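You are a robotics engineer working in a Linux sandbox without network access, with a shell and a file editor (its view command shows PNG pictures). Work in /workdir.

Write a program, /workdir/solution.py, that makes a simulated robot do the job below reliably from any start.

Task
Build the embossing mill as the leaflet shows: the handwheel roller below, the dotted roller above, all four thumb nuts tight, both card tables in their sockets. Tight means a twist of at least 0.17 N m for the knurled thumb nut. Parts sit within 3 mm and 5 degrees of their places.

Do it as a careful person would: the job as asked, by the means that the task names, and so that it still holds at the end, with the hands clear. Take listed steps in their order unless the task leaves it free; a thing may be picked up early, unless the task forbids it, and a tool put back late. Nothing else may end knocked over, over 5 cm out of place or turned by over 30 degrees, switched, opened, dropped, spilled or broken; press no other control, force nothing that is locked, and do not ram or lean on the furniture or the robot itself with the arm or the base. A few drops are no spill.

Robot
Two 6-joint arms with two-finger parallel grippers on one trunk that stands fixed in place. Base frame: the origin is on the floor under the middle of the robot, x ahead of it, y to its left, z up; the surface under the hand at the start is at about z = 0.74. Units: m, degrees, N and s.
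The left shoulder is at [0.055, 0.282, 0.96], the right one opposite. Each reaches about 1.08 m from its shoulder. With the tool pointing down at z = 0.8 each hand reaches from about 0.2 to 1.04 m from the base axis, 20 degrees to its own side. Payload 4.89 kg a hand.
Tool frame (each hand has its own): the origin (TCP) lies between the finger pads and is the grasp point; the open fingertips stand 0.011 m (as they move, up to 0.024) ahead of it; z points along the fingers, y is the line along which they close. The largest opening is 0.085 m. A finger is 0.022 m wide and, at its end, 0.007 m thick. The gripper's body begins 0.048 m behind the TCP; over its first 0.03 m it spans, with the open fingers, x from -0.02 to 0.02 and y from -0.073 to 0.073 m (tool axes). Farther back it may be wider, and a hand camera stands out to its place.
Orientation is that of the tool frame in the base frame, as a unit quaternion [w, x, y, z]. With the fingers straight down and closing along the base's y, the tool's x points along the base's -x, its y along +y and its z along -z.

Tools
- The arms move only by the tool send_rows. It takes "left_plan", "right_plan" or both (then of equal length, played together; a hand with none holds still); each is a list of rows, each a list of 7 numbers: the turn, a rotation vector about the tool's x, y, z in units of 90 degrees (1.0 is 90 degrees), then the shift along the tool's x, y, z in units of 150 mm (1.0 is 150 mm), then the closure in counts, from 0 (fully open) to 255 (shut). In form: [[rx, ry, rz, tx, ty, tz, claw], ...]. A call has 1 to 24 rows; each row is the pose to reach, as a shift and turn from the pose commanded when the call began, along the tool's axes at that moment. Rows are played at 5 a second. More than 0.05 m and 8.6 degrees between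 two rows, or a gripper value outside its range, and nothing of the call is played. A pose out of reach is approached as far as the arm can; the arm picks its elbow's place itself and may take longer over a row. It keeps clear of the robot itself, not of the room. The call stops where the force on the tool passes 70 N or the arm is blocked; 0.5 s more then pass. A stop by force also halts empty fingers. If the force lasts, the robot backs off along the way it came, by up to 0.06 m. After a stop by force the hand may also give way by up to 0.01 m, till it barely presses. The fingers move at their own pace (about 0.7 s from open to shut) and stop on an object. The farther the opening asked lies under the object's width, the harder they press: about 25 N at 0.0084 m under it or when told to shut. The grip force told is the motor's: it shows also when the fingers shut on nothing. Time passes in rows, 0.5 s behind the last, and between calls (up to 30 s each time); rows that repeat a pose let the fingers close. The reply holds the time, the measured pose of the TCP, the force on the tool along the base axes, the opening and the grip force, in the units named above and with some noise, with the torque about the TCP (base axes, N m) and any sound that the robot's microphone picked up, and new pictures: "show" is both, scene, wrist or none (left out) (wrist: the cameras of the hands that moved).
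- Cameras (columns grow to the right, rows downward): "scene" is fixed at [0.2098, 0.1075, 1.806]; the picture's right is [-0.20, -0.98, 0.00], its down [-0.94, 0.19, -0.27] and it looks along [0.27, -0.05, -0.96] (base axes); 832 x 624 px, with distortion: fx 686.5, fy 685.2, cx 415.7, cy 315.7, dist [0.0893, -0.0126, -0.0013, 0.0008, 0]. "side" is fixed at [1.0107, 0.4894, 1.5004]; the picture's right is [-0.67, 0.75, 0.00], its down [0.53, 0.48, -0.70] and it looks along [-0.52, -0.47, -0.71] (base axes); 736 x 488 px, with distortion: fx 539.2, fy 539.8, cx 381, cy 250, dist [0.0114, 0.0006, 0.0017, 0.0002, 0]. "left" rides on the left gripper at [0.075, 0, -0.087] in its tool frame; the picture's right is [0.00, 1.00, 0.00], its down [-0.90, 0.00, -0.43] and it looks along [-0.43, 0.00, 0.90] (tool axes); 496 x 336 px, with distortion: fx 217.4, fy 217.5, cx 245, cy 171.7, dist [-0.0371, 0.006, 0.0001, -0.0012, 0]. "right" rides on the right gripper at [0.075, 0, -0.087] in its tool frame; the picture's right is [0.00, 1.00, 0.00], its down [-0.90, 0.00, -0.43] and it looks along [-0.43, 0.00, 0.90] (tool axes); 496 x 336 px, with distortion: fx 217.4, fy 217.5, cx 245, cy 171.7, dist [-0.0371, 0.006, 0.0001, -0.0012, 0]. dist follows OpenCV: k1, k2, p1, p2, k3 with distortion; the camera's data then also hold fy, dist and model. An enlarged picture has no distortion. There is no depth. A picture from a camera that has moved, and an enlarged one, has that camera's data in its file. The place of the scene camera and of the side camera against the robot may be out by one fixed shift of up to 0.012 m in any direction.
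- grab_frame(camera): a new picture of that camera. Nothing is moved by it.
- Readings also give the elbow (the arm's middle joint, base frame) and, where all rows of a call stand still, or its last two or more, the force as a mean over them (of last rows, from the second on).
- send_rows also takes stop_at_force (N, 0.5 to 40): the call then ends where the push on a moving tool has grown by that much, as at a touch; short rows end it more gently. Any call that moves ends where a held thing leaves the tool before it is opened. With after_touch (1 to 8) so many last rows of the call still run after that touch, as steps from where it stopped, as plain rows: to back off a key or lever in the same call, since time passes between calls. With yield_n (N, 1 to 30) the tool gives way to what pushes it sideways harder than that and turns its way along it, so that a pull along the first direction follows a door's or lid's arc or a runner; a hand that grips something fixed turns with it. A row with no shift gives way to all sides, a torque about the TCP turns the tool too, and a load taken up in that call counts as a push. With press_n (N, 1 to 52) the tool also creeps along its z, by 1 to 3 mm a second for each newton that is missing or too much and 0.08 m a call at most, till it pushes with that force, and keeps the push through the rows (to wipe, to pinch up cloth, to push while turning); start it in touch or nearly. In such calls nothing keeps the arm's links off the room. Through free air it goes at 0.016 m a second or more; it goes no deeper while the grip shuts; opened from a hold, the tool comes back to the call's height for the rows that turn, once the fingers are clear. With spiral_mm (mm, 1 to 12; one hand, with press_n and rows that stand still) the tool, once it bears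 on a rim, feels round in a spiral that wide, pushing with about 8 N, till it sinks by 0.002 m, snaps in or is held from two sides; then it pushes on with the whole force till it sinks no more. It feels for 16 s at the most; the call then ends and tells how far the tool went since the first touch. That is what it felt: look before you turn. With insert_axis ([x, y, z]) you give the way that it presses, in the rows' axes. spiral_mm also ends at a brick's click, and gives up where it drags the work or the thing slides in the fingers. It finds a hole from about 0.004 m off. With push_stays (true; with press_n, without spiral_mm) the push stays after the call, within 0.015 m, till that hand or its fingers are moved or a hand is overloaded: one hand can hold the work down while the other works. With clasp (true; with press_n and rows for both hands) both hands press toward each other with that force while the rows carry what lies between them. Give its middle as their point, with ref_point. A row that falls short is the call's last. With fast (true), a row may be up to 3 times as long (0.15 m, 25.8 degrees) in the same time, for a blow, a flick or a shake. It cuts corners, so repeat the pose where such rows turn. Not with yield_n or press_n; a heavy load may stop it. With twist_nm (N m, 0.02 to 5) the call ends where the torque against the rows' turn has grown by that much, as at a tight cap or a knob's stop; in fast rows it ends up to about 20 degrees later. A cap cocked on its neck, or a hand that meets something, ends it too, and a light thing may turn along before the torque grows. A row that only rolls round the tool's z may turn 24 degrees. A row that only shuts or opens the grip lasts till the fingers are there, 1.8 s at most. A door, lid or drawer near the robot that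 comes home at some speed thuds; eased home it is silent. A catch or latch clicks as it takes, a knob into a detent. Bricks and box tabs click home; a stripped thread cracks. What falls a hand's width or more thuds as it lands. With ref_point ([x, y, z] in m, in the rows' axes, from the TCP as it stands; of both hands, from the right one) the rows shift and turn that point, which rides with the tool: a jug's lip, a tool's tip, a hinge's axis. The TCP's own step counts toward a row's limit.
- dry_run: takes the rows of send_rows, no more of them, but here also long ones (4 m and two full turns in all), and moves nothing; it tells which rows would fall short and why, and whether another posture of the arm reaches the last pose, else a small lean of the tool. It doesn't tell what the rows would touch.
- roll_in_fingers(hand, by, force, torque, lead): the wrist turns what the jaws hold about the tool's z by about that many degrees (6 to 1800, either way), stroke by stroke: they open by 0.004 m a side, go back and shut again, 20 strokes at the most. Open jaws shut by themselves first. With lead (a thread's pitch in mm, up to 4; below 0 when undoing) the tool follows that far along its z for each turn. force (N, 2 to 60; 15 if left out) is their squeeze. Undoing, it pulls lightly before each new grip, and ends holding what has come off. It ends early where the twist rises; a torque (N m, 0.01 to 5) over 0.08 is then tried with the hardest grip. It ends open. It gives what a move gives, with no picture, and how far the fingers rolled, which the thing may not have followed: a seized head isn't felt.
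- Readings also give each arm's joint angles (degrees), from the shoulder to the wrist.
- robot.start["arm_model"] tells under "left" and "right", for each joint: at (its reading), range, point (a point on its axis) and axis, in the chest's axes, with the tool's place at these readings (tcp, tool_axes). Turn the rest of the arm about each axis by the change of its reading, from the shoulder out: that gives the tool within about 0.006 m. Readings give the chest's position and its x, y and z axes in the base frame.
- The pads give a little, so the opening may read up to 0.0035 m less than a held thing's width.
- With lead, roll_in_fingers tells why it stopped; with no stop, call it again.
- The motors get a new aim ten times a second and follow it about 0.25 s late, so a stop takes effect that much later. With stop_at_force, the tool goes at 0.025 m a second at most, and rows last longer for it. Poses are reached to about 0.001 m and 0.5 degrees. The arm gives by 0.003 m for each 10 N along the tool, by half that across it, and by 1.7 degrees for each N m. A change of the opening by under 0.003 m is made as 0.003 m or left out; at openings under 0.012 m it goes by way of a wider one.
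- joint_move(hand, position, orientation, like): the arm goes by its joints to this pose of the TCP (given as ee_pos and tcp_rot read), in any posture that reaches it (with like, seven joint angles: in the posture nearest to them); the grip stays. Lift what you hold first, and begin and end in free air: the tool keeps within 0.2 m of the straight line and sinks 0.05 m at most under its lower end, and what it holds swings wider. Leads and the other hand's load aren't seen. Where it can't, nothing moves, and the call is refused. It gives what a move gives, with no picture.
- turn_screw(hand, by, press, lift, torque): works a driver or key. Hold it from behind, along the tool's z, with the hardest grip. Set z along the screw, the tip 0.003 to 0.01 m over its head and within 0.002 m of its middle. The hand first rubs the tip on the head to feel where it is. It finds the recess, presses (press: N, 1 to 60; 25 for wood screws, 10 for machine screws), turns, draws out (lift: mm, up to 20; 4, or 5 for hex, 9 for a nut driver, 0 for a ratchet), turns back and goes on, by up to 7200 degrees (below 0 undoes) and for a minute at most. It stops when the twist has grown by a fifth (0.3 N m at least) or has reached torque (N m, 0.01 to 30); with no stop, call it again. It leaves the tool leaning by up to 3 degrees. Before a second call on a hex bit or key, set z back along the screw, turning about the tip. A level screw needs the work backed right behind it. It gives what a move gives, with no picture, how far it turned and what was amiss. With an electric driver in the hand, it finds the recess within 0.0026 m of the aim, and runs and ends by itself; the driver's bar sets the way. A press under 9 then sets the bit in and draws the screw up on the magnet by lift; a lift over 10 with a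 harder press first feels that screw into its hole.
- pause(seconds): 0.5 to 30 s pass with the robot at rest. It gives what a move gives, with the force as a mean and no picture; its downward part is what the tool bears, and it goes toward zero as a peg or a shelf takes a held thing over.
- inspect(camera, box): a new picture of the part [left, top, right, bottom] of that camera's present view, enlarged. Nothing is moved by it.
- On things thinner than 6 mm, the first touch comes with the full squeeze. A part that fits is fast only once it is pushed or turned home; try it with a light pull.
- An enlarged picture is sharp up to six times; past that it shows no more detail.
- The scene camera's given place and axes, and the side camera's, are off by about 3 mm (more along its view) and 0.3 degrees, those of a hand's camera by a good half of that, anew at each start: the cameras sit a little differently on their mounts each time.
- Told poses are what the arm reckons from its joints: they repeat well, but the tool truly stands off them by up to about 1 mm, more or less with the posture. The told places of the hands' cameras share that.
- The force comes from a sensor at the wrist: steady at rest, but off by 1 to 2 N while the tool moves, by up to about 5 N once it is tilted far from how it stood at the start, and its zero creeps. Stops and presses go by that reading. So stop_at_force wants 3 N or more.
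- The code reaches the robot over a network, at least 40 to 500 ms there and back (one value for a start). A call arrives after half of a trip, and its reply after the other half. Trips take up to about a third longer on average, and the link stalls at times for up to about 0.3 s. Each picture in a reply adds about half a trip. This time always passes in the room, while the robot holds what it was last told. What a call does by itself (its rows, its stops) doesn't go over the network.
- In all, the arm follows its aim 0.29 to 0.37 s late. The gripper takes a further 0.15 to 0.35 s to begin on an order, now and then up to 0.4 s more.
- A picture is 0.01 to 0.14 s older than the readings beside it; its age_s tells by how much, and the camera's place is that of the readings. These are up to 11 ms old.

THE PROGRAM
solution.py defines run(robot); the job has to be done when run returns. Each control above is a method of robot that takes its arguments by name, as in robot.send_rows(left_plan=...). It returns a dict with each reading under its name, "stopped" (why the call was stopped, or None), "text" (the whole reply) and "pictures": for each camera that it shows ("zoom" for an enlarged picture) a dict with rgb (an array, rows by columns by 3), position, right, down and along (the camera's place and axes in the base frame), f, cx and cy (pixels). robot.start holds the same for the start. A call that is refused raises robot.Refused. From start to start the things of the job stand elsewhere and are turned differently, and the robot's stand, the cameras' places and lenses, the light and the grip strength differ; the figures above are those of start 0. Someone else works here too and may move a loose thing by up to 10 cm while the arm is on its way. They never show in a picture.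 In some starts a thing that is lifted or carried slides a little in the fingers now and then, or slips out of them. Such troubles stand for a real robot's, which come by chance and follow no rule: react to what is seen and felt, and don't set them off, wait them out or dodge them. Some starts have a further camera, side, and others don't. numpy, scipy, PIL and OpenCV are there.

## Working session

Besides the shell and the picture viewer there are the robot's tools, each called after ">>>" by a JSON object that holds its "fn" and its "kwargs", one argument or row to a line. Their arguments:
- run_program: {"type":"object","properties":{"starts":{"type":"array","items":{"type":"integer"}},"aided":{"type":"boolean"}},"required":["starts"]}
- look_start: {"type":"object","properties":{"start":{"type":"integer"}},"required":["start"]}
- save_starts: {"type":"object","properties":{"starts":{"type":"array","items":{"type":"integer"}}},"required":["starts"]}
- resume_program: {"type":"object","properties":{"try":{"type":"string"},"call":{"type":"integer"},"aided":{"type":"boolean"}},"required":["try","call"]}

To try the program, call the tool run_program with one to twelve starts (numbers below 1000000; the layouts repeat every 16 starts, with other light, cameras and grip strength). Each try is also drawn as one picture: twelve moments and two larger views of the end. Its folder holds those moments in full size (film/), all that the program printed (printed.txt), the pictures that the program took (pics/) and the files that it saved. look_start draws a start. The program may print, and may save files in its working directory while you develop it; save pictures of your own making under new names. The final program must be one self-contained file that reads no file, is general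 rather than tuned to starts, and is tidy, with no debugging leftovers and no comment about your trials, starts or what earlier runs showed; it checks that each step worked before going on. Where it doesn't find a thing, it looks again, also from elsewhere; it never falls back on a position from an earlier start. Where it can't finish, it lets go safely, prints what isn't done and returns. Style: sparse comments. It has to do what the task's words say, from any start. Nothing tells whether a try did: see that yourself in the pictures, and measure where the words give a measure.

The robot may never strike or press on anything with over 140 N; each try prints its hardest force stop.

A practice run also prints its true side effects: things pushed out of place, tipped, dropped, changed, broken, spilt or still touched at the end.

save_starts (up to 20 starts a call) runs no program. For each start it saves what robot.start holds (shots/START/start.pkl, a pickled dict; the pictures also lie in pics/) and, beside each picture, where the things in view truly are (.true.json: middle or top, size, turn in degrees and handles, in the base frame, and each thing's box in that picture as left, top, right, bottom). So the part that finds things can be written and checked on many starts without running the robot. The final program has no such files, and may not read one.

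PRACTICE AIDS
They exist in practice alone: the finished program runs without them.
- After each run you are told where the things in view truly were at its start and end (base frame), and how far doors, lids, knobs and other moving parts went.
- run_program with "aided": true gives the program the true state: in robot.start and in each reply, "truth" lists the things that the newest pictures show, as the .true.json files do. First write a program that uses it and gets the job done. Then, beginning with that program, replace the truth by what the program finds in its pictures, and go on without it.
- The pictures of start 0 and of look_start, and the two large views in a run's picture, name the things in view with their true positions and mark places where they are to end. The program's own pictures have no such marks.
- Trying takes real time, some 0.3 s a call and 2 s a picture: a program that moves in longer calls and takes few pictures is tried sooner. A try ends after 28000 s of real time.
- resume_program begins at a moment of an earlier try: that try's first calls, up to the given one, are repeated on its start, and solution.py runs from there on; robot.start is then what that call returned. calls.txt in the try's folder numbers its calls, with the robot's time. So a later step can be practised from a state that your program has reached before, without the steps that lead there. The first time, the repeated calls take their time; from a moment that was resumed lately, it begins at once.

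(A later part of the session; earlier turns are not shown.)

```bash
cd /workdir && wc -l src/*.py && cat mk.sh
```

```text
  197 src/a_geom.py
  178 src/b_models.py
  179 src/c_fit.py
  167 src/d_find.py
  103 src/e_arm.py
  115 src/f_plan.py
  382 src/g_job.py
 1321 total
cd /workdir; cat src/[a-g]_*.py > solution.py; for f in "$@"; do cat tmp/$f.py >> solution.py; done; python3 -c "import solution" && wc -l solution.py
```

```bash
cd /workdir && cat src/a_geom.py src/b_models.py
```

```text
"""Builds the embossing mill: finds each part by its edges, sets it in place and checks it."""
import functools
import itertools
from collections import namedtuple

import cv2
import numpy as np
from scipy import ndimage
from scipy.spatial.distance import cdist
from scipy.spatial.transform import Rotation

MM = 1e-3
EX, EY, EZ = np.eye(3)
HANDS = ("left", "right")
RNG = np.random.default_rng(0)
DOWN = np.diag([-1.0, 1.0, -1.0])
WIDEST, HAND_LENGTH, WRIST_AHEAD, WRIST_ASIDE = 0.085, 0.242, 0.1, 0.133


# ---------------------------------------------------------------- poses (4 x 4, metres)

def unit(v):
    v = np.asarray(v, float)
    return v / np.maximum(np.linalg.norm(v, axis=-1, keepdims=True), 1e-12)


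def turn(axis, degrees):
    return Rotation.from_rotvec(unit(axis) * np.radians(degrees)).as_matrix()


def pose(p=(0, 0, 0), rot=None):
    out = np.eye(4)
    out[:3, 3] = p
    if rot is not None:
        out[:3, :3] = rot
    return out


def inv(t):
    return pose(-t[:3, :3].T @ t[:3, 3], t[:3, :3].T)


def apply(t, points):
    return np.asarray(points) @ t[:3, :3].T + t[:3, 3]


def shifted(t, by):
    return pose(t[:3, 3] + by, t[:3, :3])


def nudged(t, delta):
    """The pose shifted by delta[:3] and turned about its own origin by the vector delta[3:]."""
    return pose(t[:3, 3] + delta[:3], Rotation.from_rotvec(delta[3:]).as_matrix() @ t[:3, :3])


def rotvec(a, b):
    return Rotation.from_matrix(b[:3, :3] @ a[:3, :3].T).as_rotvec()


def angle(a, b):
    return np.degrees(np.linalg.norm(rotvec(a, b)))


def gap(a, b):
    return np.linalg.norm(a[:3, 3] - b[:3, 3])


def between(u, v):
    return np.degrees(np.arccos(np.clip(unit(u) @ unit(v), -1, 1)))


def swing(u, v):
    """The smallest turn that takes direction u to direction v."""
    axis = np.cross(u, v)
    if np.linalg.norm(axis) < 1e-9:
        axis = np.cross(u, EX if abs(u[0]) < 0.9 else EY)
    return turn(axis, between(u, v))


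def heading(v):
    return np.degrees(np.arctan2(v[1], v[0]))


# ---------------------------------------------------------------- shapes (given in mm)

class Shape:
    """Boxes and rods that fill a part, and the edges that a camera sees on it."""

    def __init__(self, size):
        self.size = size * MM
        self.boxes, self.rods, self.rounds = [], [], []
        self.points, self.tangents = np.zeros((0, 3)), np.zeros((0, 3))
        self.weights = np.zeros(0)

    def add(self, points, tangents, weight):
        self.points = np.vstack([self.points, points * MM])
        self.tangents = np.vstack([self.tangents, np.broadcast_to(tangents, points.shape)])
        self.weights = np.r_[self.weights, np.full(len(points), weight)]

    def line(self, a, b, step=3.0, weight=1.0):
        a, b = np.array(a, float), np.array(b, float)
        n = max(1, int(np.linalg.norm(b - a) / step))
        self.add(a + np.outer((np.arange(n) + 0.5) / n, b - a), unit(b - a), weight)

    def arc(self, centre, u, v, radius, degrees=360, n=16, weight=1.0):
        a = np.radians(degrees) * (np.arange(n)[:, None] + 0.5) / n
        self.add(centre + radius * (np.cos(a) * u + np.sin(a) * v), np.cos(a) * v - np.sin(a) * u, weight)

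    def frame(self, lo, hi, z, inset=0.0, step=3.0, weight=1.0):
        for x in (lo[0], hi[0]):
            self.line((x, lo[1] + inset, z), (x, hi[1] - inset, z), step, weight)
        for y in (lo[1], hi[1]):
            self.line((lo[0] + inset, y, z), (hi[0] - inset, y, z), step, weight)

    def box(self, lo, hi, edges=True, step=3.0):
        lo, hi = np.minimum(lo, hi).astype(float), np.maximum(lo, hi).astype(float)
        self.boxes.append(((lo + hi) / 2 * MM, (hi - lo) / 2 * MM))
        if edges:
            self.frame(lo, hi, lo[2], step=step)
            self.frame(lo, hi, hi[2], step=step)
            for x, y in itertools.product((lo[0], hi[0]), (lo[1], hi[1])):
                self.line((x, y, lo[2]), (x, y, hi[2]), step)

    def rod(self, centre, axis, half, radius, step=3.0, weight=1.0):
        centre = np.array(centre, float)
        self.rods.append((centre * MM, axis, half * MM, radius * MM))
        n = max(2, int(2 * half / step))
        along = np.outer((np.arange(n) + 0.5) / n * 2 * half - half, np.eye(3)[axis])
        if weight:
            self.rounds.append(((centre + along) * MM, np.eye(3)[axis], radius * MM, weight))

    def outline(self, eye):
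        """Edge points, tangents and weights, with the silhouettes of the rods as seen from eye."""
        points, tangents, weights = [self.points], [self.tangents], [self.weights]
        for spine, axis, radius, weight in self.rounds:
            out = eye - spine[0]
            out -= axis * (out @ axis)
            c = min(radius / max(np.linalg.norm(out), 1e-6), 1.0)
            for side in (-1, 1):
                points.append(spine + radius * (c * unit(out) + side * np.sqrt(1 - c * c) * np.cross(axis, unit(out))))
                tangents.append(np.broadcast_to(axis, spine.shape))
                weights.append(np.full(len(spine), weight))
        return np.vstack(points), np.vstack(tangents), np.concatenate(weights)

    def hides(self, eye, points, grow):
        """Which points lie behind or inside this shape (grown by so much), seen from eye."""
        ray = points - eye
        ray = np.where(np.abs(ray) < 1e-9, 1e-9, ray)
        hidden = np.zeros(len(points), bool)
        for centre, half in self.boxes:
            a, b = (centre - half - grow - eye) / ray, (centre + half + grow - eye) / ray
            near, far = np.minimum(a, b).max(1), np.maximum(a, b).min(1)
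            hidden |= (near < far) & (near < 1) & (far > 0)
        for centre, axis, half, radius in self.rods:
            across = [k for k in range(3) if k != axis]
            o, d = (eye - centre)[across], ray[:, across]
            dd, od = (d * d).sum(1), d @ o
            root = np.sqrt(np.maximum(od * od - dd * (o @ o - (radius + grow) ** 2), 0))
            a, b = [(centre[axis] + s * (half + grow) - eye[axis]) / ray[:, axis] for s in (-1, 1)]
            near = np.maximum((-od - root) / dd, np.minimum(a, b))
            far = np.minimum((-od + root) / dd, np.maximum(a, b))
            hidden |= (near < far) & (near < 1) & (far > 0)
        return hidden

    def distance(self, points):
        """Signed distance of points from the shape."""
        best = np.full(len(points), np.inf)
        offsets = [np.abs(points - centre) - half for centre, half in self.boxes]
        for centre, axis, half, radius in self.rods:
            d = points - centre
            offsets.append(np.c_[np.abs(d[:, axis]) - half, np.linalg.norm(np.delete(d, axis, 1), axis=1) - radius])
        for q in offsets:
            best = np.minimum(best, np.linalg.norm(np.maximum(q, 0), axis=1) + np.minimum(q.max(1), 0))
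        return best

    def height(self, points, floor):
        """The top of the boxes over each point, or the floor."""
        top = np.zeros(len(points)) + floor
        for centre, half in self.boxes:
            over = (np.abs(points[:, :2] - centre[:2]) < half[:2]).all(1)
            top[over] = np.maximum(top[over], centre[2] + half[2])
        return top

    def skin(self, step=4 * MM):
        """Points spread over the surface."""
        def spread(half):
            return np.linspace(-half, half, int(np.ceil(2 * half / step)) + 1)

        out = []
        for centre, half in self.boxes:
            grid = np.stack(np.meshgrid(*[spread(h) for h in half]), -1).reshape(-1, 3)
            out.append(centre + grid[(np.abs(grid) > half - 1e-9).any(1)])
        for centre, axis, half, radius in self.rods:
            a = np.linspace(0, 2 * np.pi, 4 * int(np.ceil(1.6 * radius / step)), endpoint=False)
            ring = np.insert(radius * np.c_[np.cos(a), np.sin(a)], axis, 0, 1)
            out += [centre + ring + s * np.eye(3)[axis] for s in spread(half)]
        return np.vstack(out)


def block_shape(height, grooves):
    s, h = Shape(40), height / 2
    s.box((-39, -10, -h), (39, 10, h), edges=False)
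    for face, end in itertools.product((-1, 1), repeat=2):
        z, groove = face * h, 5.1 if face in grooves else 0
        s.line((39 * end, -10, z), (39 * end, 10, z), 2)
        s.line((39 * end, 10 * face, -h), (39 * end, 10 * face, h))
        s.arc((28 * end, 0, z), EX, EY, 3.4)
        for k in (-1, 1):
            s.line((groove * k, 10 * end, z), (39 * k, 10 * end, z))
        if groove:
            s.line((groove * end, -10, z), (groove * end, 10, z), 1.5)
            s.arc((0, 10 * end, z), EX, -face * EZ, groove, 180, 10)
    return s


def roller_shape(wheel):
    s = Shape(90)
    s.rod((0, 0, 0), 1, 58.4, 13)
    for k in (-1, 1):
        end = 98 if wheel and k < 0 else 82
        s.arc((0, 58.4 * k, 0), EX, EZ, 13, n=28)
        s.arc((0, 59.4 * k, 0), EX, EZ, 12, n=28)
        s.rod((0, k * (59.4 + end) / 2, 0), 1, (end - 59.4) / 2, 5)
        s.arc((0, end * k, 0), EX, EZ, 4.8)
        if wheel:
            s.arc((0, -106 + 7.5 * k, 0), EX, EZ, 21.8, n=36)
    if wheel:
        s.rod((0, -106, 0), 1, 6.5, 22.6)
    return s


def nut_shape():
    s = Shape(11)
    s.rod((0, 0, 1.5), 2, 5, 10.75, 1.5)
    s.rod((0, 0, -5), 2, 1.5, 7, 1.5)
    for z, radius, n in ((6.3, 10.75, 40), (-3.3, 10.75, 40), (-6.5, 7, 24), (6.4, 3.1, 20), (-6.4, 3.1, 20)):
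        s.arc((0, 0, z), EX, EY, radius, n=n)
    return s


def table_shape():
    s = Shape(56)
    s.box((-12, -30, -23.5), (12, 30, 5.5))
    s.box((-25, -56, 5.5), (25, 56, 9.5))
    for k in (-1, 1):
        s.box((-25, 52 * k, 9.5), (25, 56 * k, 23.5), step=2.5)
    return s


def base_shape():
    s = Shape(90)
    s.box((-62, -86, 0), (62, 86, 18), edges=False)
    s.box((-64, -88, 2), (64, 88, 16), edges=False)
    for k, z in itertools.product((-1, 1), (2, 16)):
        s.rod((62 * k, 0, z), 1, 84, 2, 5, 0.5)
        s.rod((0, 86 * k, z), 0, 60, 2, 5, 0.5)
    for e in (-1, 1):
        x = 42 * e
        s.frame((x - 12.5, -30.5), (x + 12.5, 30.5), 28, 1, 2.5)
        s.frame((x - 16.5, -34.5), (x + 16.5, 34.5), 28, 3, 2.5)
        for k in (-1, 1):
            s.box((x + 12.5 * k, -34.5, 18), (x + 16.5 * k, 34.5, 28), edges=False)
            s.box((x - 12.5, 30.5 * k, 18), (x + 12.5, 34.5 * k, 28), edges=False)
            s.rod((28 * e, 70 * k, 48), 2, 30, 2.9)
            s.rod((28 * e, 70 * k, 85.5), 2, 7.5, 3.0, 1.5)
            s.arc((28 * e, 70 * k, 94), EX, EY, 2.1, n=8)
    return s


def fingertip(width):
    """How far the fingertips stand ahead of the TCP at this opening."""
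    return np.sqrt((57.15 * MM) ** 2 - (width / 2 - 5.5 * MM) ** 2) - 32.5 * MM


@functools.lru_cache(64)
def gripper_shape(width, camera=False):
    s, w, tip = Shape(100), width / MM / 2, fingertip(width) / MM
    for k in (-1, 1):
        for half, inner, outer, front, back in ((11, w, w + 7, tip, tip - 38), (8, w + 7, w + 13, tip - 7, tip - 40),
                                                (14, w, w + 33, tip - 40, tip - 58), (19, 0.4 * w, 62 + w / 4, tip - 58, -92)):
            s.box((-half, inner * k, back), (half, outer * k, front), edges=False)
    s.box((-19, -40, -100), (19, 40, -47), edges=False)
    s.box((-56, -17, -123), (-30, 17, -84), edges=False)
    if camera:
        s.box((30, -17, -120), (93, 17, -83), edges=False)
    s.rod((0, 0, -150), 2, 50, 39, weight=0)
    return s


def board_shape():
    s = Shape(400)
    s.box((-225, -380, -9), (105, 380, 0), edges=False)
    return s


def cradles_shape():
    s = Shape(200)
    for y, k in itertools.product((-183, -47, 47, 183), (-1, 1)):
        s.box((-145, y - 6, 0), (-145 + 16 * k, y + 6, 20), edges=False)
        s.box((-145 + 6 * k, y - 6, 20), (-145 + 16 * k, y + 6, 30), edges=False)
    return s


Grasp = namedtuple("Grasp", "at width cost")


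def grasps_at(point, axis, width, depths):
    """Tool poses in a part's frame that close on a point along an axis, from all round it."""
    first, width = EX if abs(axis[2]) > 0.9 else EZ, width * MM
    for a, sign, depth in itertools.product(np.arange(0, 360, 7.5), (1, -1), depths):
        y, z = sign * axis, turn(axis, a) @ first
        at = pose(np.array(point) * MM + z * (depth * MM - fingertip(width)), np.c_[np.cross(y, z), y, z])
        yield Grasp(at, width, 0.2 * np.linalg.norm(point) + max(depths) - depth)


class Kind:
    """A kind of part: its looks, the ways it can lie, its grips, and its places on the base (mm)."""

    def __init__(self, name, shape, colour, rests, twins, grips, slots, entry, axis=None):
        self.name, self.shape, self.colour, self.rests, self.axis = name, shape, colour, rests, axis
        self.twins, self.entry, self.skin = [pose(rot=t) for t in twins], entry * MM, shape.skin()
        self.slots = [pose(np.array(s) * MM) for s in slots]
        self.grasps = [g for grip in grips for g in grasps_at(*grip)]

    def squared(self, at):
        """The same pose, with a round part spun about its axis till its x is level and its z points up."""
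        if self.axis is None or abs(at[2, self.axis]) > 0.9999:
            return at
        axis = at[:3, self.axis]
        x = unit(np.cross(axis, EZ))
        return pose(at[:3, 3], np.c_[x, axis, np.cross(x, axis)] if self.axis == 1 else np.c_[x, np.cross(axis, x), axis])

    def stances(self, rest):
        """The turns about the vertical of one way to lie that look different."""
        own = [rest @ t[:3, :3] @ rest.T for t in self.twins]
        period = 360 / sum(t[2, 2] > 0.999 for t in own)
        n = int(np.ceil(np.radians(period) * self.shape.size / (4.5 * MM)))
        return [turn(EZ, period * i / n) @ rest for i in range(n)]


def make_kinds():
    """The kinds in the order of the leaflet. A grip is: point, closing axis, width, fingertip depths."""
    same, half = np.eye(3), [np.eye(3), turn(EZ, 180)]
    lying = [same, turn(EX, 90), turn(EY, 90), turn(EX, 180)]
    ochre, red = (0.25, 0.63, 4.0, 5.4), (0.8, -0.07, 3.8, 5.1)

    def block(name, height, grooves, colour, z):
        depths = (6, 3, 0, -2)
        grips = [((x, 0, 0), EY, 20, depths) for x in (0, -14, 14, -28, 28)]
        grips += [((0, 0, 0), EX, 78, depths)] + [((x, 0, 0), EZ, height, depths) for x in (-16, 16)]
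        both = len(grooves) == 2
        return Kind(name, block_shape(height, grooves), colour, lying[:3] if both else lying,
                    half + [turn(EX, 180), turn(EY, 180)] * both, grips, [(0, 70, z), (0, -70, z)], 94 - z + height / 2)

    def roller(name, wheel, colour, z):
        grips = [((0, y - 10 * wheel, 0), EX, 26, (8, 6, 4)) for y in (0, -15, 15, -30, 30)]
        return Kind(name, roller_shape(wheel), colour, [same], [same] if wheel else half, grips, [(0, 0, z)], 13, axis=1)

    spins = [turn(EZ, a) for a in range(0, 360, 15)]
    nut = Kind("thumb nut", nut_shape(), (0.02, 0.05, 4.3, 5.5), [same, turn(EX, 40), turn(EX, 90), turn(EX, 180)], spins,
               [((0, 0, 1.5), t[:, 1], 21.6, (5, 3.5, 2, 0.5)) for t in spins[:12]],
               [(x, y, 86.5) for x in (-28, 28) for y in (70, -70)], 14, axis=2)
    table = Kind("card table", table_shape(), (0.04, 0.11, 4.7, 5.7),
                 [same] + [turn(EX, a) for a in (13, 45, 90)] + [turn(EY, a) for a in (20, 65, 90, 180)], half,
                 [((x, y, 17), EY, 4.5, (6, 4, 2, 0)) for x in (-14, 14) for y in (-54, 54)]
                 + [((0, y, 7.5), EX, 50, (8,)) for y in (0, -25, 25)]
                 + [((0, 0, -12), EX, 24, (6, 2)), ((0, 0, -12), EY, 60, (6, 2))],
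                 [(-42, 0, 41.5), (42, 0, 41.5)], 10)
    return [block("lower block", 20, (1,), ochre, 28), roller("handwheel roller", True, (-0.05, -0.06, 4.1, 4.9), 38),
            block("spacer block", 26, (-1, 1), (-0.01, -0.02, 3.5, 4.6), 51), roller("dotted roller", False, ochre, 64),
            block("bearing cap", 16, (-1,), red, 72), nut, table]


BASE, BOARD, CRADLES, KINDS = base_shape(), board_shape(), cradles_shape(), make_kinds()
NUT, GREEN = KINDS[5], (-0.35, 0.11, 4.3, 5.7)
```

```bash
cd /workdir && cat src/c_fit.py src/d_find.py
```

```text
# ---------------------------------------------------------------- fitting shapes to pictures

class View:
    """An undistorted picture with its camera's pose, and what stands in front of the parts."""

    def __init__(self, picture, mount=np.eye(4)):
        u, _, vt = np.linalg.svd(np.array([picture[k] for k in ("right", "down", "along")], float).T)
        self.told = pose(picture["position"], u @ vt)
        self.pose = self.told @ mount
        self.f, self.centre = float(picture["f"]), np.array([picture["cx"], picture["cy"]]) - 0.5
        self.rgb = np.asarray(picture["rgb"])
        self.size = np.array(self.rgb.shape[1::-1])
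        self.log = cv2.GaussianBlur(np.log(self.rgb.astype(np.float32) + 25), (0, 0), 0.7)
        self.covers = []

    @property
    def eye(self):
        return self.pose[:3, 3]

    def project(self, points):
        c = apply(inv(self.pose), points)
        return self.centre + self.f * c[..., :2] / np.maximum(c[..., 2:], 1e-3)

    def holds(self, pixels, margin=2):
        return ((pixels > margin) & (pixels < self.size - 1 - margin)).all(-1)

    def sample(self, image, pixels):
        flat = pixels.reshape(len(pixels), -1, 2).astype(np.float32)
        out = cv2.remap(image, flat, None, cv2.INTER_LINEAR, borderMode=cv2.BORDER_REPLICATE)
        return out.reshape(pixels.shape[:-1] + image.shape[2:])


class Outline:
    """The edges of a posed shape that one view shows."""

    def __init__(self, view, shape, at, covers=(), clip=True):
        eye = apply(inv(at), view.eye)
        points, tangents, weights = shape.outline(eye)
        keep = ~shape.hides(eye, points, -0.25 * MM)
        points, tangents, weights = apply(at, points[keep]), tangents[keep] @ at[:3, :3].T, weights[keep]
        pixels = view.project(points)
        along = view.project(points + tangents * 0.1 * MM) - pixels
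        depth = (points - view.eye) @ view.pose[:3, 2]
        length = np.linalg.norm(along, axis=1) * depth / (view.f * 0.1 * MM)
        weights = weights * np.minimum(length, 1)
        keep = (depth > 0.02) & (length > 0.25) & (view.holds(pixels) | (not clip))
        for other, where, grow in list(covers) + view.covers:
            back = inv(where)
            keep &= ~other.hides(apply(back, view.eye), apply(back, points), grow)
        self.points, self.pixels, self.depth, self.weights = points[keep], pixels[keep], depth[keep], weights[keep]
        self.along, self.count = unit(along[keep]), keep.sum()
        self.normals = np.c_[-self.along[:, 1], self.along[:, 0]]


class Edges(Outline):
    """An outline with the contrast across each of its points."""

    def __init__(self, view, shape, at, reach, covers=()):
        super().__init__(view, shape, at, covers)
        if not self.count:
            return
        self.scale = view.f / np.median(self.depth)
        slope = ((self.pixels - view.centre) * self.normals).sum(1) / view.f
        self.pull = (np.c_[self.normals, -slope] * (view.f / self.depth)[:, None]) @ view.pose[:3, :3].T
        self.jacobian = np.c_[self.pull, np.cross(self.points - at[:3, 3], self.pull)]
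        self.reach = int(np.clip(reach * self.scale, 4, 120))
        across = np.arange(-self.reach - 1, self.reach + 2)
        taps = np.linspace(-1, 1, 5) * np.clip(0.8 * MM * self.scale, 1.5, 4)
        grid = (self.pixels[:, None, None] + across[None, :, None, None] * self.normals[:, None, None]
                + taps[None, None, :, None] * self.along[:, None, None])
        strip = view.sample(view.log, grid).mean(2)
        self.step = np.linalg.norm(strip[:, 2:] - strip[:, :-2], axis=2)
        beside = ndimage.grey_opening(self.step, size=(1, 9), mode="nearest")
        sharp = np.maximum(self.step - beside - 0.008, 0)
        self.peaks = (self.step >= ndimage.maximum_filter1d(self.step, 3, axis=1)) * sharp / (sharp + 0.05)
        self.peaks[:, [0, -1]] = 0

    def response(self, slack):
        """For each edge point and offset in pixels, how well a contrast within slack supports it."""
        width = max(slack * self.scale, 0.9)
        offsets = np.arange(-int(2 * width) - 1, int(2 * width) + 2)
        log = ndimage.grey_dilation(np.log(self.peaks + 1e-4), structure=-0.5 * (offsets[None] / width) ** 2,
                                    mode="constant", cval=-9)
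        return np.exp(log)

    def matches(self, slack):
        """The offset in pixels of the likeliest contrast near each point, and its strength."""
        width = max(slack * self.scale, 1.0)
        value = self.peaks * np.exp(-0.5 * (np.arange(-self.reach, self.reach + 1) / width) ** 2)
        k = np.clip(value.argmax(1), 1, 2 * self.reach - 1)
        rows = np.arange(self.count)
        a, b, c = (self.step[rows, k + d] for d in (-1, 0, 1))
        return k - self.reach + np.clip(0.5 * (a - c) / np.minimum(a - 2 * b + c, -1e-6), -0.5, 0.5), value[rows, k]


def seen_edges(views, shape, at, reach, covers):
    return [e for e in (Edges(v, shape, at, reach, covers) for v in views) if e.count > 3]


def freedom(shift, degrees, axes=np.eye(3)):
    """Columns that span the motions a fit may make, each as long as the motion that is expected."""
    basis = np.diag(np.r_[np.broadcast_to(shift, 3) * MM, np.radians(np.broadcast_to(degrees, 3))])
    return np.kron(np.eye(2), axes) @ basis[:, basis.any(0)]


def search(views, shape, at, basis, covers=(), rounds=(1.0, 0.45, 0.2), tries=700):
    """Random search for the pose whose edges meet the most contrast."""
    for spread in rounds:
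        span = spread * np.linalg.norm((np.abs(basis[:3]) + shape.size * np.abs(basis[3:])), axis=1).max()
        edges = seen_edges(views, shape, at, 2.5 * span, covers)
        if not edges:
            break
        mean, root = np.zeros(basis.shape[1]), spread * np.eye(basis.shape[1])
        for slack in (0.25, 0.18, 0.12, 0.08):
            draws = mean + np.vstack([np.zeros(len(mean)), RNG.standard_normal((tries, len(mean))) @ root.T])
            scores = 0
            for e in edges:
                table = (e.response(slack * span) * e.weights[:, None]).astype(np.float32)
                index = np.clip(np.rint(draws @ (e.jacobian @ basis).T).astype(int) + e.reach, 0, 2 * e.reach)
                scores = scores + table.ravel()[index + np.arange(e.count) * table.shape[1]].sum(1)
            best = draws[np.argsort(-scores)[:tries // 25]]
            mean = best[:3].mean(0)
            root = np.linalg.cholesky((best - mean).T @ (best - mean) / len(best) + (0.04 * spread) ** 2 * np.eye(len(mean)))
        at = nudged(at, basis @ best[0])
    return at


def polish(views, shape, at, basis, covers=(), slacks=(0.8, 0.6, 0.4, 0.3, 0.2, 0.2)):
    """Least squares on the nearest contrasts."""
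    moved = np.zeros(basis.shape[1])
    for slack in slacks:
        normal, pull = np.eye(len(moved)), -moved
        for e in seen_edges(views, shape, at, 3 * slack * MM, covers):
            offset, strength = e.matches(slack * MM)
            jacobian, weight = e.jacobian @ basis, strength * e.weights
            normal += jacobian.T @ (jacobian * weight[:, None])
            pull = pull + jacobian.T @ (offset * weight)
        step = np.linalg.solve(normal, pull)
        moved += step
        at = nudged(at, basis @ step)
    return at


def support(views, shape, at, covers=(), slack=0.3):
    """Mean contrast on the visible edges, and how much edge is in view."""
    edges = [Edges(v, shape, at, 3 * slack * MM, covers) for v in views]
    seen = sum(e.weights.sum() for e in edges)
    found = sum(e.matches(slack * MM)[1] @ e.weights for e in edges if e.count)
    return found / max(seen, 1.0), seen


def calibrate(views, shape, at):
    """The shape's pose and the error of the hand camera's mount that agree with all views."""
    mount, moved = inv(views[0].told) @ views[0].pose, np.zeros(12)
    basis = np.diag(np.r_[[5 * MM] * 3, np.radians([0.05, 0.05, 1]), np.array([1.5, 1.5, 2.5]) * MM, np.radians([0.15] * 3)])
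    own = [polish([v], shape, search([v], shape, at, freedom(3, 0.5)), freedom(2, 1)) for v in views]
    fits = []
    for view, fit in zip(views, own):
        e = Edges(view, shape, fit, MM)
        weight = e.matches(0.2 * MM)[1] * e.weights
        spread = np.linalg.inv(e.jacobian.T @ (e.jacobian * weight[:, None]) + 1e4 * np.eye(6))
        fits.append((inv(view.pose) @ fit, np.linalg.inv(spread + np.diag(np.r_[[0.3 * MM] * 3, [1e-3] * 3] ** 2))))
    for _ in range(4):
        normal, pull = np.eye(12), -moved
        for view, (seen, trust) in zip(views, fits):
            camera = view.told @ mount
            fit, rot = camera @ seen, camera[:3, :3]
            lever = np.cross(rot.T, fit[:3, 3] - camera[:3, 3]).T
            jacobian = np.c_[np.eye(6), -np.block([[rot, lever], [np.zeros((3, 3)), rot]])] @ basis
            normal += jacobian.T @ trust @ jacobian
            pull = pull + jacobian.T @ trust @ np.r_[fit[:3, 3] - at[:3, 3], rotvec(at, fit)]
        step = np.linalg.solve(normal, pull)
        moved += step
        at, mount = nudged(at, (basis @ step)[:6]), mount @ nudged(np.eye(4), (basis @ step)[6:])
    for view in views:
        view.pose = view.told @ mount
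    return at, mount


# ---------------------------------------------------------------- finding parts

Part = namedtuple("Part", "kind at score")


def overhead(views, lo, hi, scale):
    """Joins views taken from one place into one that looks straight down, and tells which pixels they fill."""
    eye, size = views[0].eye, np.ceil((hi - lo)[:2] * scale).astype(int)
    x, y = np.meshgrid(lo[0] + np.arange(size[0]) / scale, hi[1] - np.arange(size[1]) / scale)
    level = np.dstack([x, y, np.full_like(x, lo[2])])
    total, weight = 0, 0
    for view in views:
        pixels = view.project(level).astype(np.float32)
        share = np.clip(np.minimum(pixels, view.size - 1 - pixels).min(2), 1e-3, 80).astype(np.float32) ** 2
        blur = max(0.4 * view.f / (eye[2] - lo[2]) / scale, 0.3)
        total += view.sample(cv2.GaussianBlur(view.rgb.astype(np.float32), (0, 0), blur), pixels) * share[..., None]
        weight += share
    camera = dict(position=eye, right=EX, down=-EY, along=-EZ, f=(eye[2] - lo[2]) * scale,
                  cx=(eye[0] - lo[0]) * scale + 0.5, cy=(hi[1] - eye[1]) * scale + 0.5)
    return View(dict(camera, rgb=total / weight[..., None])), weight > 4


def likeness(log, colour):
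    """How well colours (logarithms) agree with: red over green, green over blue, darkest, brightest."""
    red, green, blue = np.moveaxis(log, -1, 0)
    tint = np.hypot(red - green - colour[0], green - blue - colour[1]) / (0.13 + 0.15 * np.hypot(*colour[:2]))
    shade = (green - np.clip(green, colour[2], colour[3])) / 0.2
    return np.exp(-0.5 * (tint ** 4 + shade ** 2))


def colour_match(views, kind, at):
    pixels = [v.project(apply(at, kind.skin)) for v in views]
    shown = np.concatenate([likeness(v.sample(v.log, p[None])[0], kind.colour)[v.holds(p)] for v, p in zip(views, pixels)])
    return min(shown.sum() / (0.55 * max(len(shown), 1)), 1.0)


def over_ground(base, points):
    """How high the points stand over the table top, the board, its cradles and the base plate."""
    local = apply(inv(base), points)
    plate = (np.abs(local[:, :2]) < (0.064, 0.088)).all(1)
    return local[:, 2] - np.where(plate, 18 * MM, CRADLES.height(local, BOARD.height(local, -9 * MM)))


class Finder:
    """Slides the outlines of the parts over an overhead view, their middles from lo to hi."""
    SCALE, CELL, RIM = 2000, 3, 80

    def __init__(self, views, base, lo, hi):
        self.base, rim = base, self.RIM * self.CELL / self.SCALE
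        self.top, filled = overhead(views, np.r_[lo[:2] - rim, base[2, 3] + 0.012], hi + rim, self.SCALE)
        self.filled = filled.astype(np.float32)
        dx, dy = (cv2.Sobel(self.top.log, -1, *d, scale=0.25) for d in ((1, 0), (0, 1)))
        steps = [np.sqrt(np.square(dx * float(np.cos(a)) + dy * float(np.sin(a))).sum(2)) * self.filled
                 for a in np.arange(8) * np.pi / 8]
        maps = []
        for k, step in enumerate(steps):
            beside = cv2.morphologyEx(step, cv2.MORPH_OPEN, np.ones((7, 7)))
            sharp = np.maximum(step - np.maximum(1.3 * steps[k - 4], beside) - 0.015, 0)
            spread = cv2.dilate(sharp / (sharp + 0.05), np.ones((5, 5)))
            maps.append(cv2.GaussianBlur(spread, (0, 0), 1.5)[::self.CELL, ::self.CELL])
        self.maps = list(np.array(maps) - 0.4 * np.mean(maps, 0))
        self.busy = cv2.dilate(np.clip(np.max(steps, 0) / 0.3 - 0.2, 0, 1), np.ones((3, 3)))

    def spot(self, pixel, z):
        ray = self.top.pose[:3, :3] @ np.r_[(pixel - self.top.centre) / self.top.f, 1]
        return self.top.eye + ray * (z - self.top.eye[2]) / ray[2]

    def slide(self, kind, rot, corner, size, colour):
        """The score of one stance at each cell of a tile."""
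        middle = (corner + size / 2) * self.CELL
        at = pose(self.spot(middle, self.base[2, 3] - (kind.skin @ rot[2]).min()), rot)
        outline = Outline(self.top, kind.shape, at, clip=False)
        some = np.searchsorted(np.cumsum(outline.weights), (np.arange(48) + 0.5) / 48 * outline.weights.sum())
        bins = np.rint(np.arctan2(*outline.normals[some].T[::-1]) * 8 / np.pi).astype(int) % 8
        inside = self.top.project(apply(at, 0.85 * kind.skin[np.linspace(0, len(kind.skin) - 1, 14).astype(int)]))

        def mean(images, pixels):
            cells = corner + np.clip(np.rint((pixels - middle) / self.CELL), -self.RIM, self.RIM).astype(int)
            return sum(m[v:v + size[1], u:u + size[0]] for m, (u, v) in zip(images, cells)) / len(cells)

        return mean([self.maps[k] for k in bins], outline.pixels[some]) * np.minimum(mean([colour] * 14, inside) / 0.55, 1)

    def guesses(self, kind):
        """Rough poses, the likeliest first."""
        colour = (likeness(self.top.log, kind.colour) * self.filled)[::self.CELL, ::self.CELL].astype(np.float32)
        cells, found = np.array(colour.shape[::-1]) - 2 * self.RIM, []
        count = np.ceil(cells / (160 * (self.top.eye[2] - self.base[2, 3]) + 30)).astype(int)
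        size = cells // count
        for corner, rest in itertools.product(self.RIM + np.argwhere(np.ones(count)) * size, kind.rests):
            if colour[corner[1]:, corner[0]:][:size[1], :size[0]].sum() < 20:
                continue
            stances = kind.stances(self.base[:3, :3] @ rest)
            scores = np.array([self.slide(kind, rot, corner, size, colour) for rot in stances])
            best = scores.max(0) * (1 if rest is kind.rests[0] else 0.88)
            for v, u in np.argwhere((best >= ndimage.maximum_filter(best, 9)) & (best > 0.12)):
                found.append((best[v, u], (corner + (u, v)) * self.CELL, stances[scores[:, v, u].argmax()]))
        for score, pixel, rot in sorted(found, key=lambda f: -f[0]):
            at = pose(self.spot(pixel, self.base[2, 3] + 0.012), rot)
            at[:3, 3] = self.spot(pixel, at[2, 3] - np.percentile(over_ground(self.base, apply(at, kind.skin)), 2))
            yield Part(kind, at, score)

    def clutter(self, part):
        """Contrast within the part's silhouette that none of its edges explains."""
        inside = self.top.project(apply(part.at, part.kind.skin))
        edges = Outline(self.top, part.kind.shape, part.at, clip=False).pixels
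        return self.top.sample(self.busy, inside[None])[0] @ (cdist(inside, edges).min(1) > 4) / len(inside)


def refit(views, kind, at, basis, covers=()):
    """The best pose near a guess. A turn about a round part's own axis doesn't show."""
    if kind.axis is not None:
        basis = np.vstack([basis[:3], basis[3:] - np.outer(at[:3, kind.axis], at[:3, kind.axis] @ basis[3:])])
    at = polish(views, kind.shape, search(views, kind.shape, at, basis, covers), basis, covers)
    return Part(kind, at, support(views, kind.shape, at, covers)[0] * colour_match(views, kind, at))


def clashes(part, solids):
    """Whether the part would reach well into one of the solids."""
    points = apply(part.at, np.vstack([np.zeros(3), part.kind.skin[::5]]))
    depths = [shape.distance(apply(inv(at), points)) for shape, at in solids]
    return any(d[0] < 2 * MM or (d < -1.5 * MM).mean() > 0.08 for d in depths)


def gather(finders, wanted, solids, refuted):
    """The best parts that the finders show, as many of each kind as are wanted, large kinds first."""
    parts, solids = [], list(solids)
    for kind in sorted(wanted, key=lambda k: -k.shape.size):
        fits, covers = [], [(shape, at, MM) for shape, at in solids]
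        for finder in finders:
            tried = [p.at for p in refuted if p.kind is kind] * 2
            limit = len(tried) + 3 * wanted[kind] + 4
            for guess in finder.guesses(kind):
                x, y, _ = apply(inv(finder.base), guess.at[:3, 3])
                fresh = sum(gap(guess.at, t) < 0.8 * kind.shape.size for t in tried) < 2
                if fresh and x > -0.27 and (x < 0.14 or abs(y) > 0.27) and not clashes(guess, solids):
                    tried.append(guess.at)
                    fit = refit([finder.top], kind, guess.at, freedom((1.5, 1.5, 0.5), (3, 3, 2)), covers)
                    fits.append(fit._replace(score=(fit.score + guess.score - finder.clutter(fit)) / 2))
                if len(tried) >= limit:
                    break
        for fit in sorted(fits, key=lambda f: -f.score):
            if sum(p.kind is kind for p in parts) < wanted[kind] and fit.score > 0.3 and not clashes(fit, solids):
                parts.append(fit)
                solids.append((kind.shape, fit.at))
    return parts


def identify(views, base, kind, near, covers):
    """The exact pose of a part that lies near a point, from close views."""
    def evidence(part):
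        return (part.score - 0.4 + 0.02 * part.at[2, 2]) * support(views, kind.shape, part.at, covers)[1]

    guesses = itertools.islice(Finder(views[:1], base, near - 0.03, near + 0.03).guesses(kind), 8)
    fits = sorted((refit(views, kind, g.at, freedom((2, 2, 4), (6, 6, 3)), covers) for g in guesses), key=lambda f: f.score)[-4:]
    if not fits:
        return Part(kind, pose(near), 0.0)
    fits += [refit(views, kind, f.at, freedom((1.5, 1.5, 3), (7, 7, 2)), covers) for f in fits]
    fits.append(refit(views, kind, max(fits, key=evidence).at @ pose(rot=turn(EX, 180)), freedom(1, 2), covers))
    best = max(fits, key=evidence if max(f.score for f in fits) > 0.4 else lambda f: f.score)
    face = np.round(best.at[2, :3])
    if kind.axis != 1 and between(best.at[2, :3], face) < 6:
        level = pose(best.at[:3, 3], swing(best.at[:3, :3] @ face, EZ) @ best.at[:3, :3])
        level = refit(views, kind, level, freedom(0.5, (0, 0, 0.4)), covers)
        best = level if level.score > 0.9 * best.score else best
    return best._replace(at=kind.squared(best.at))
```

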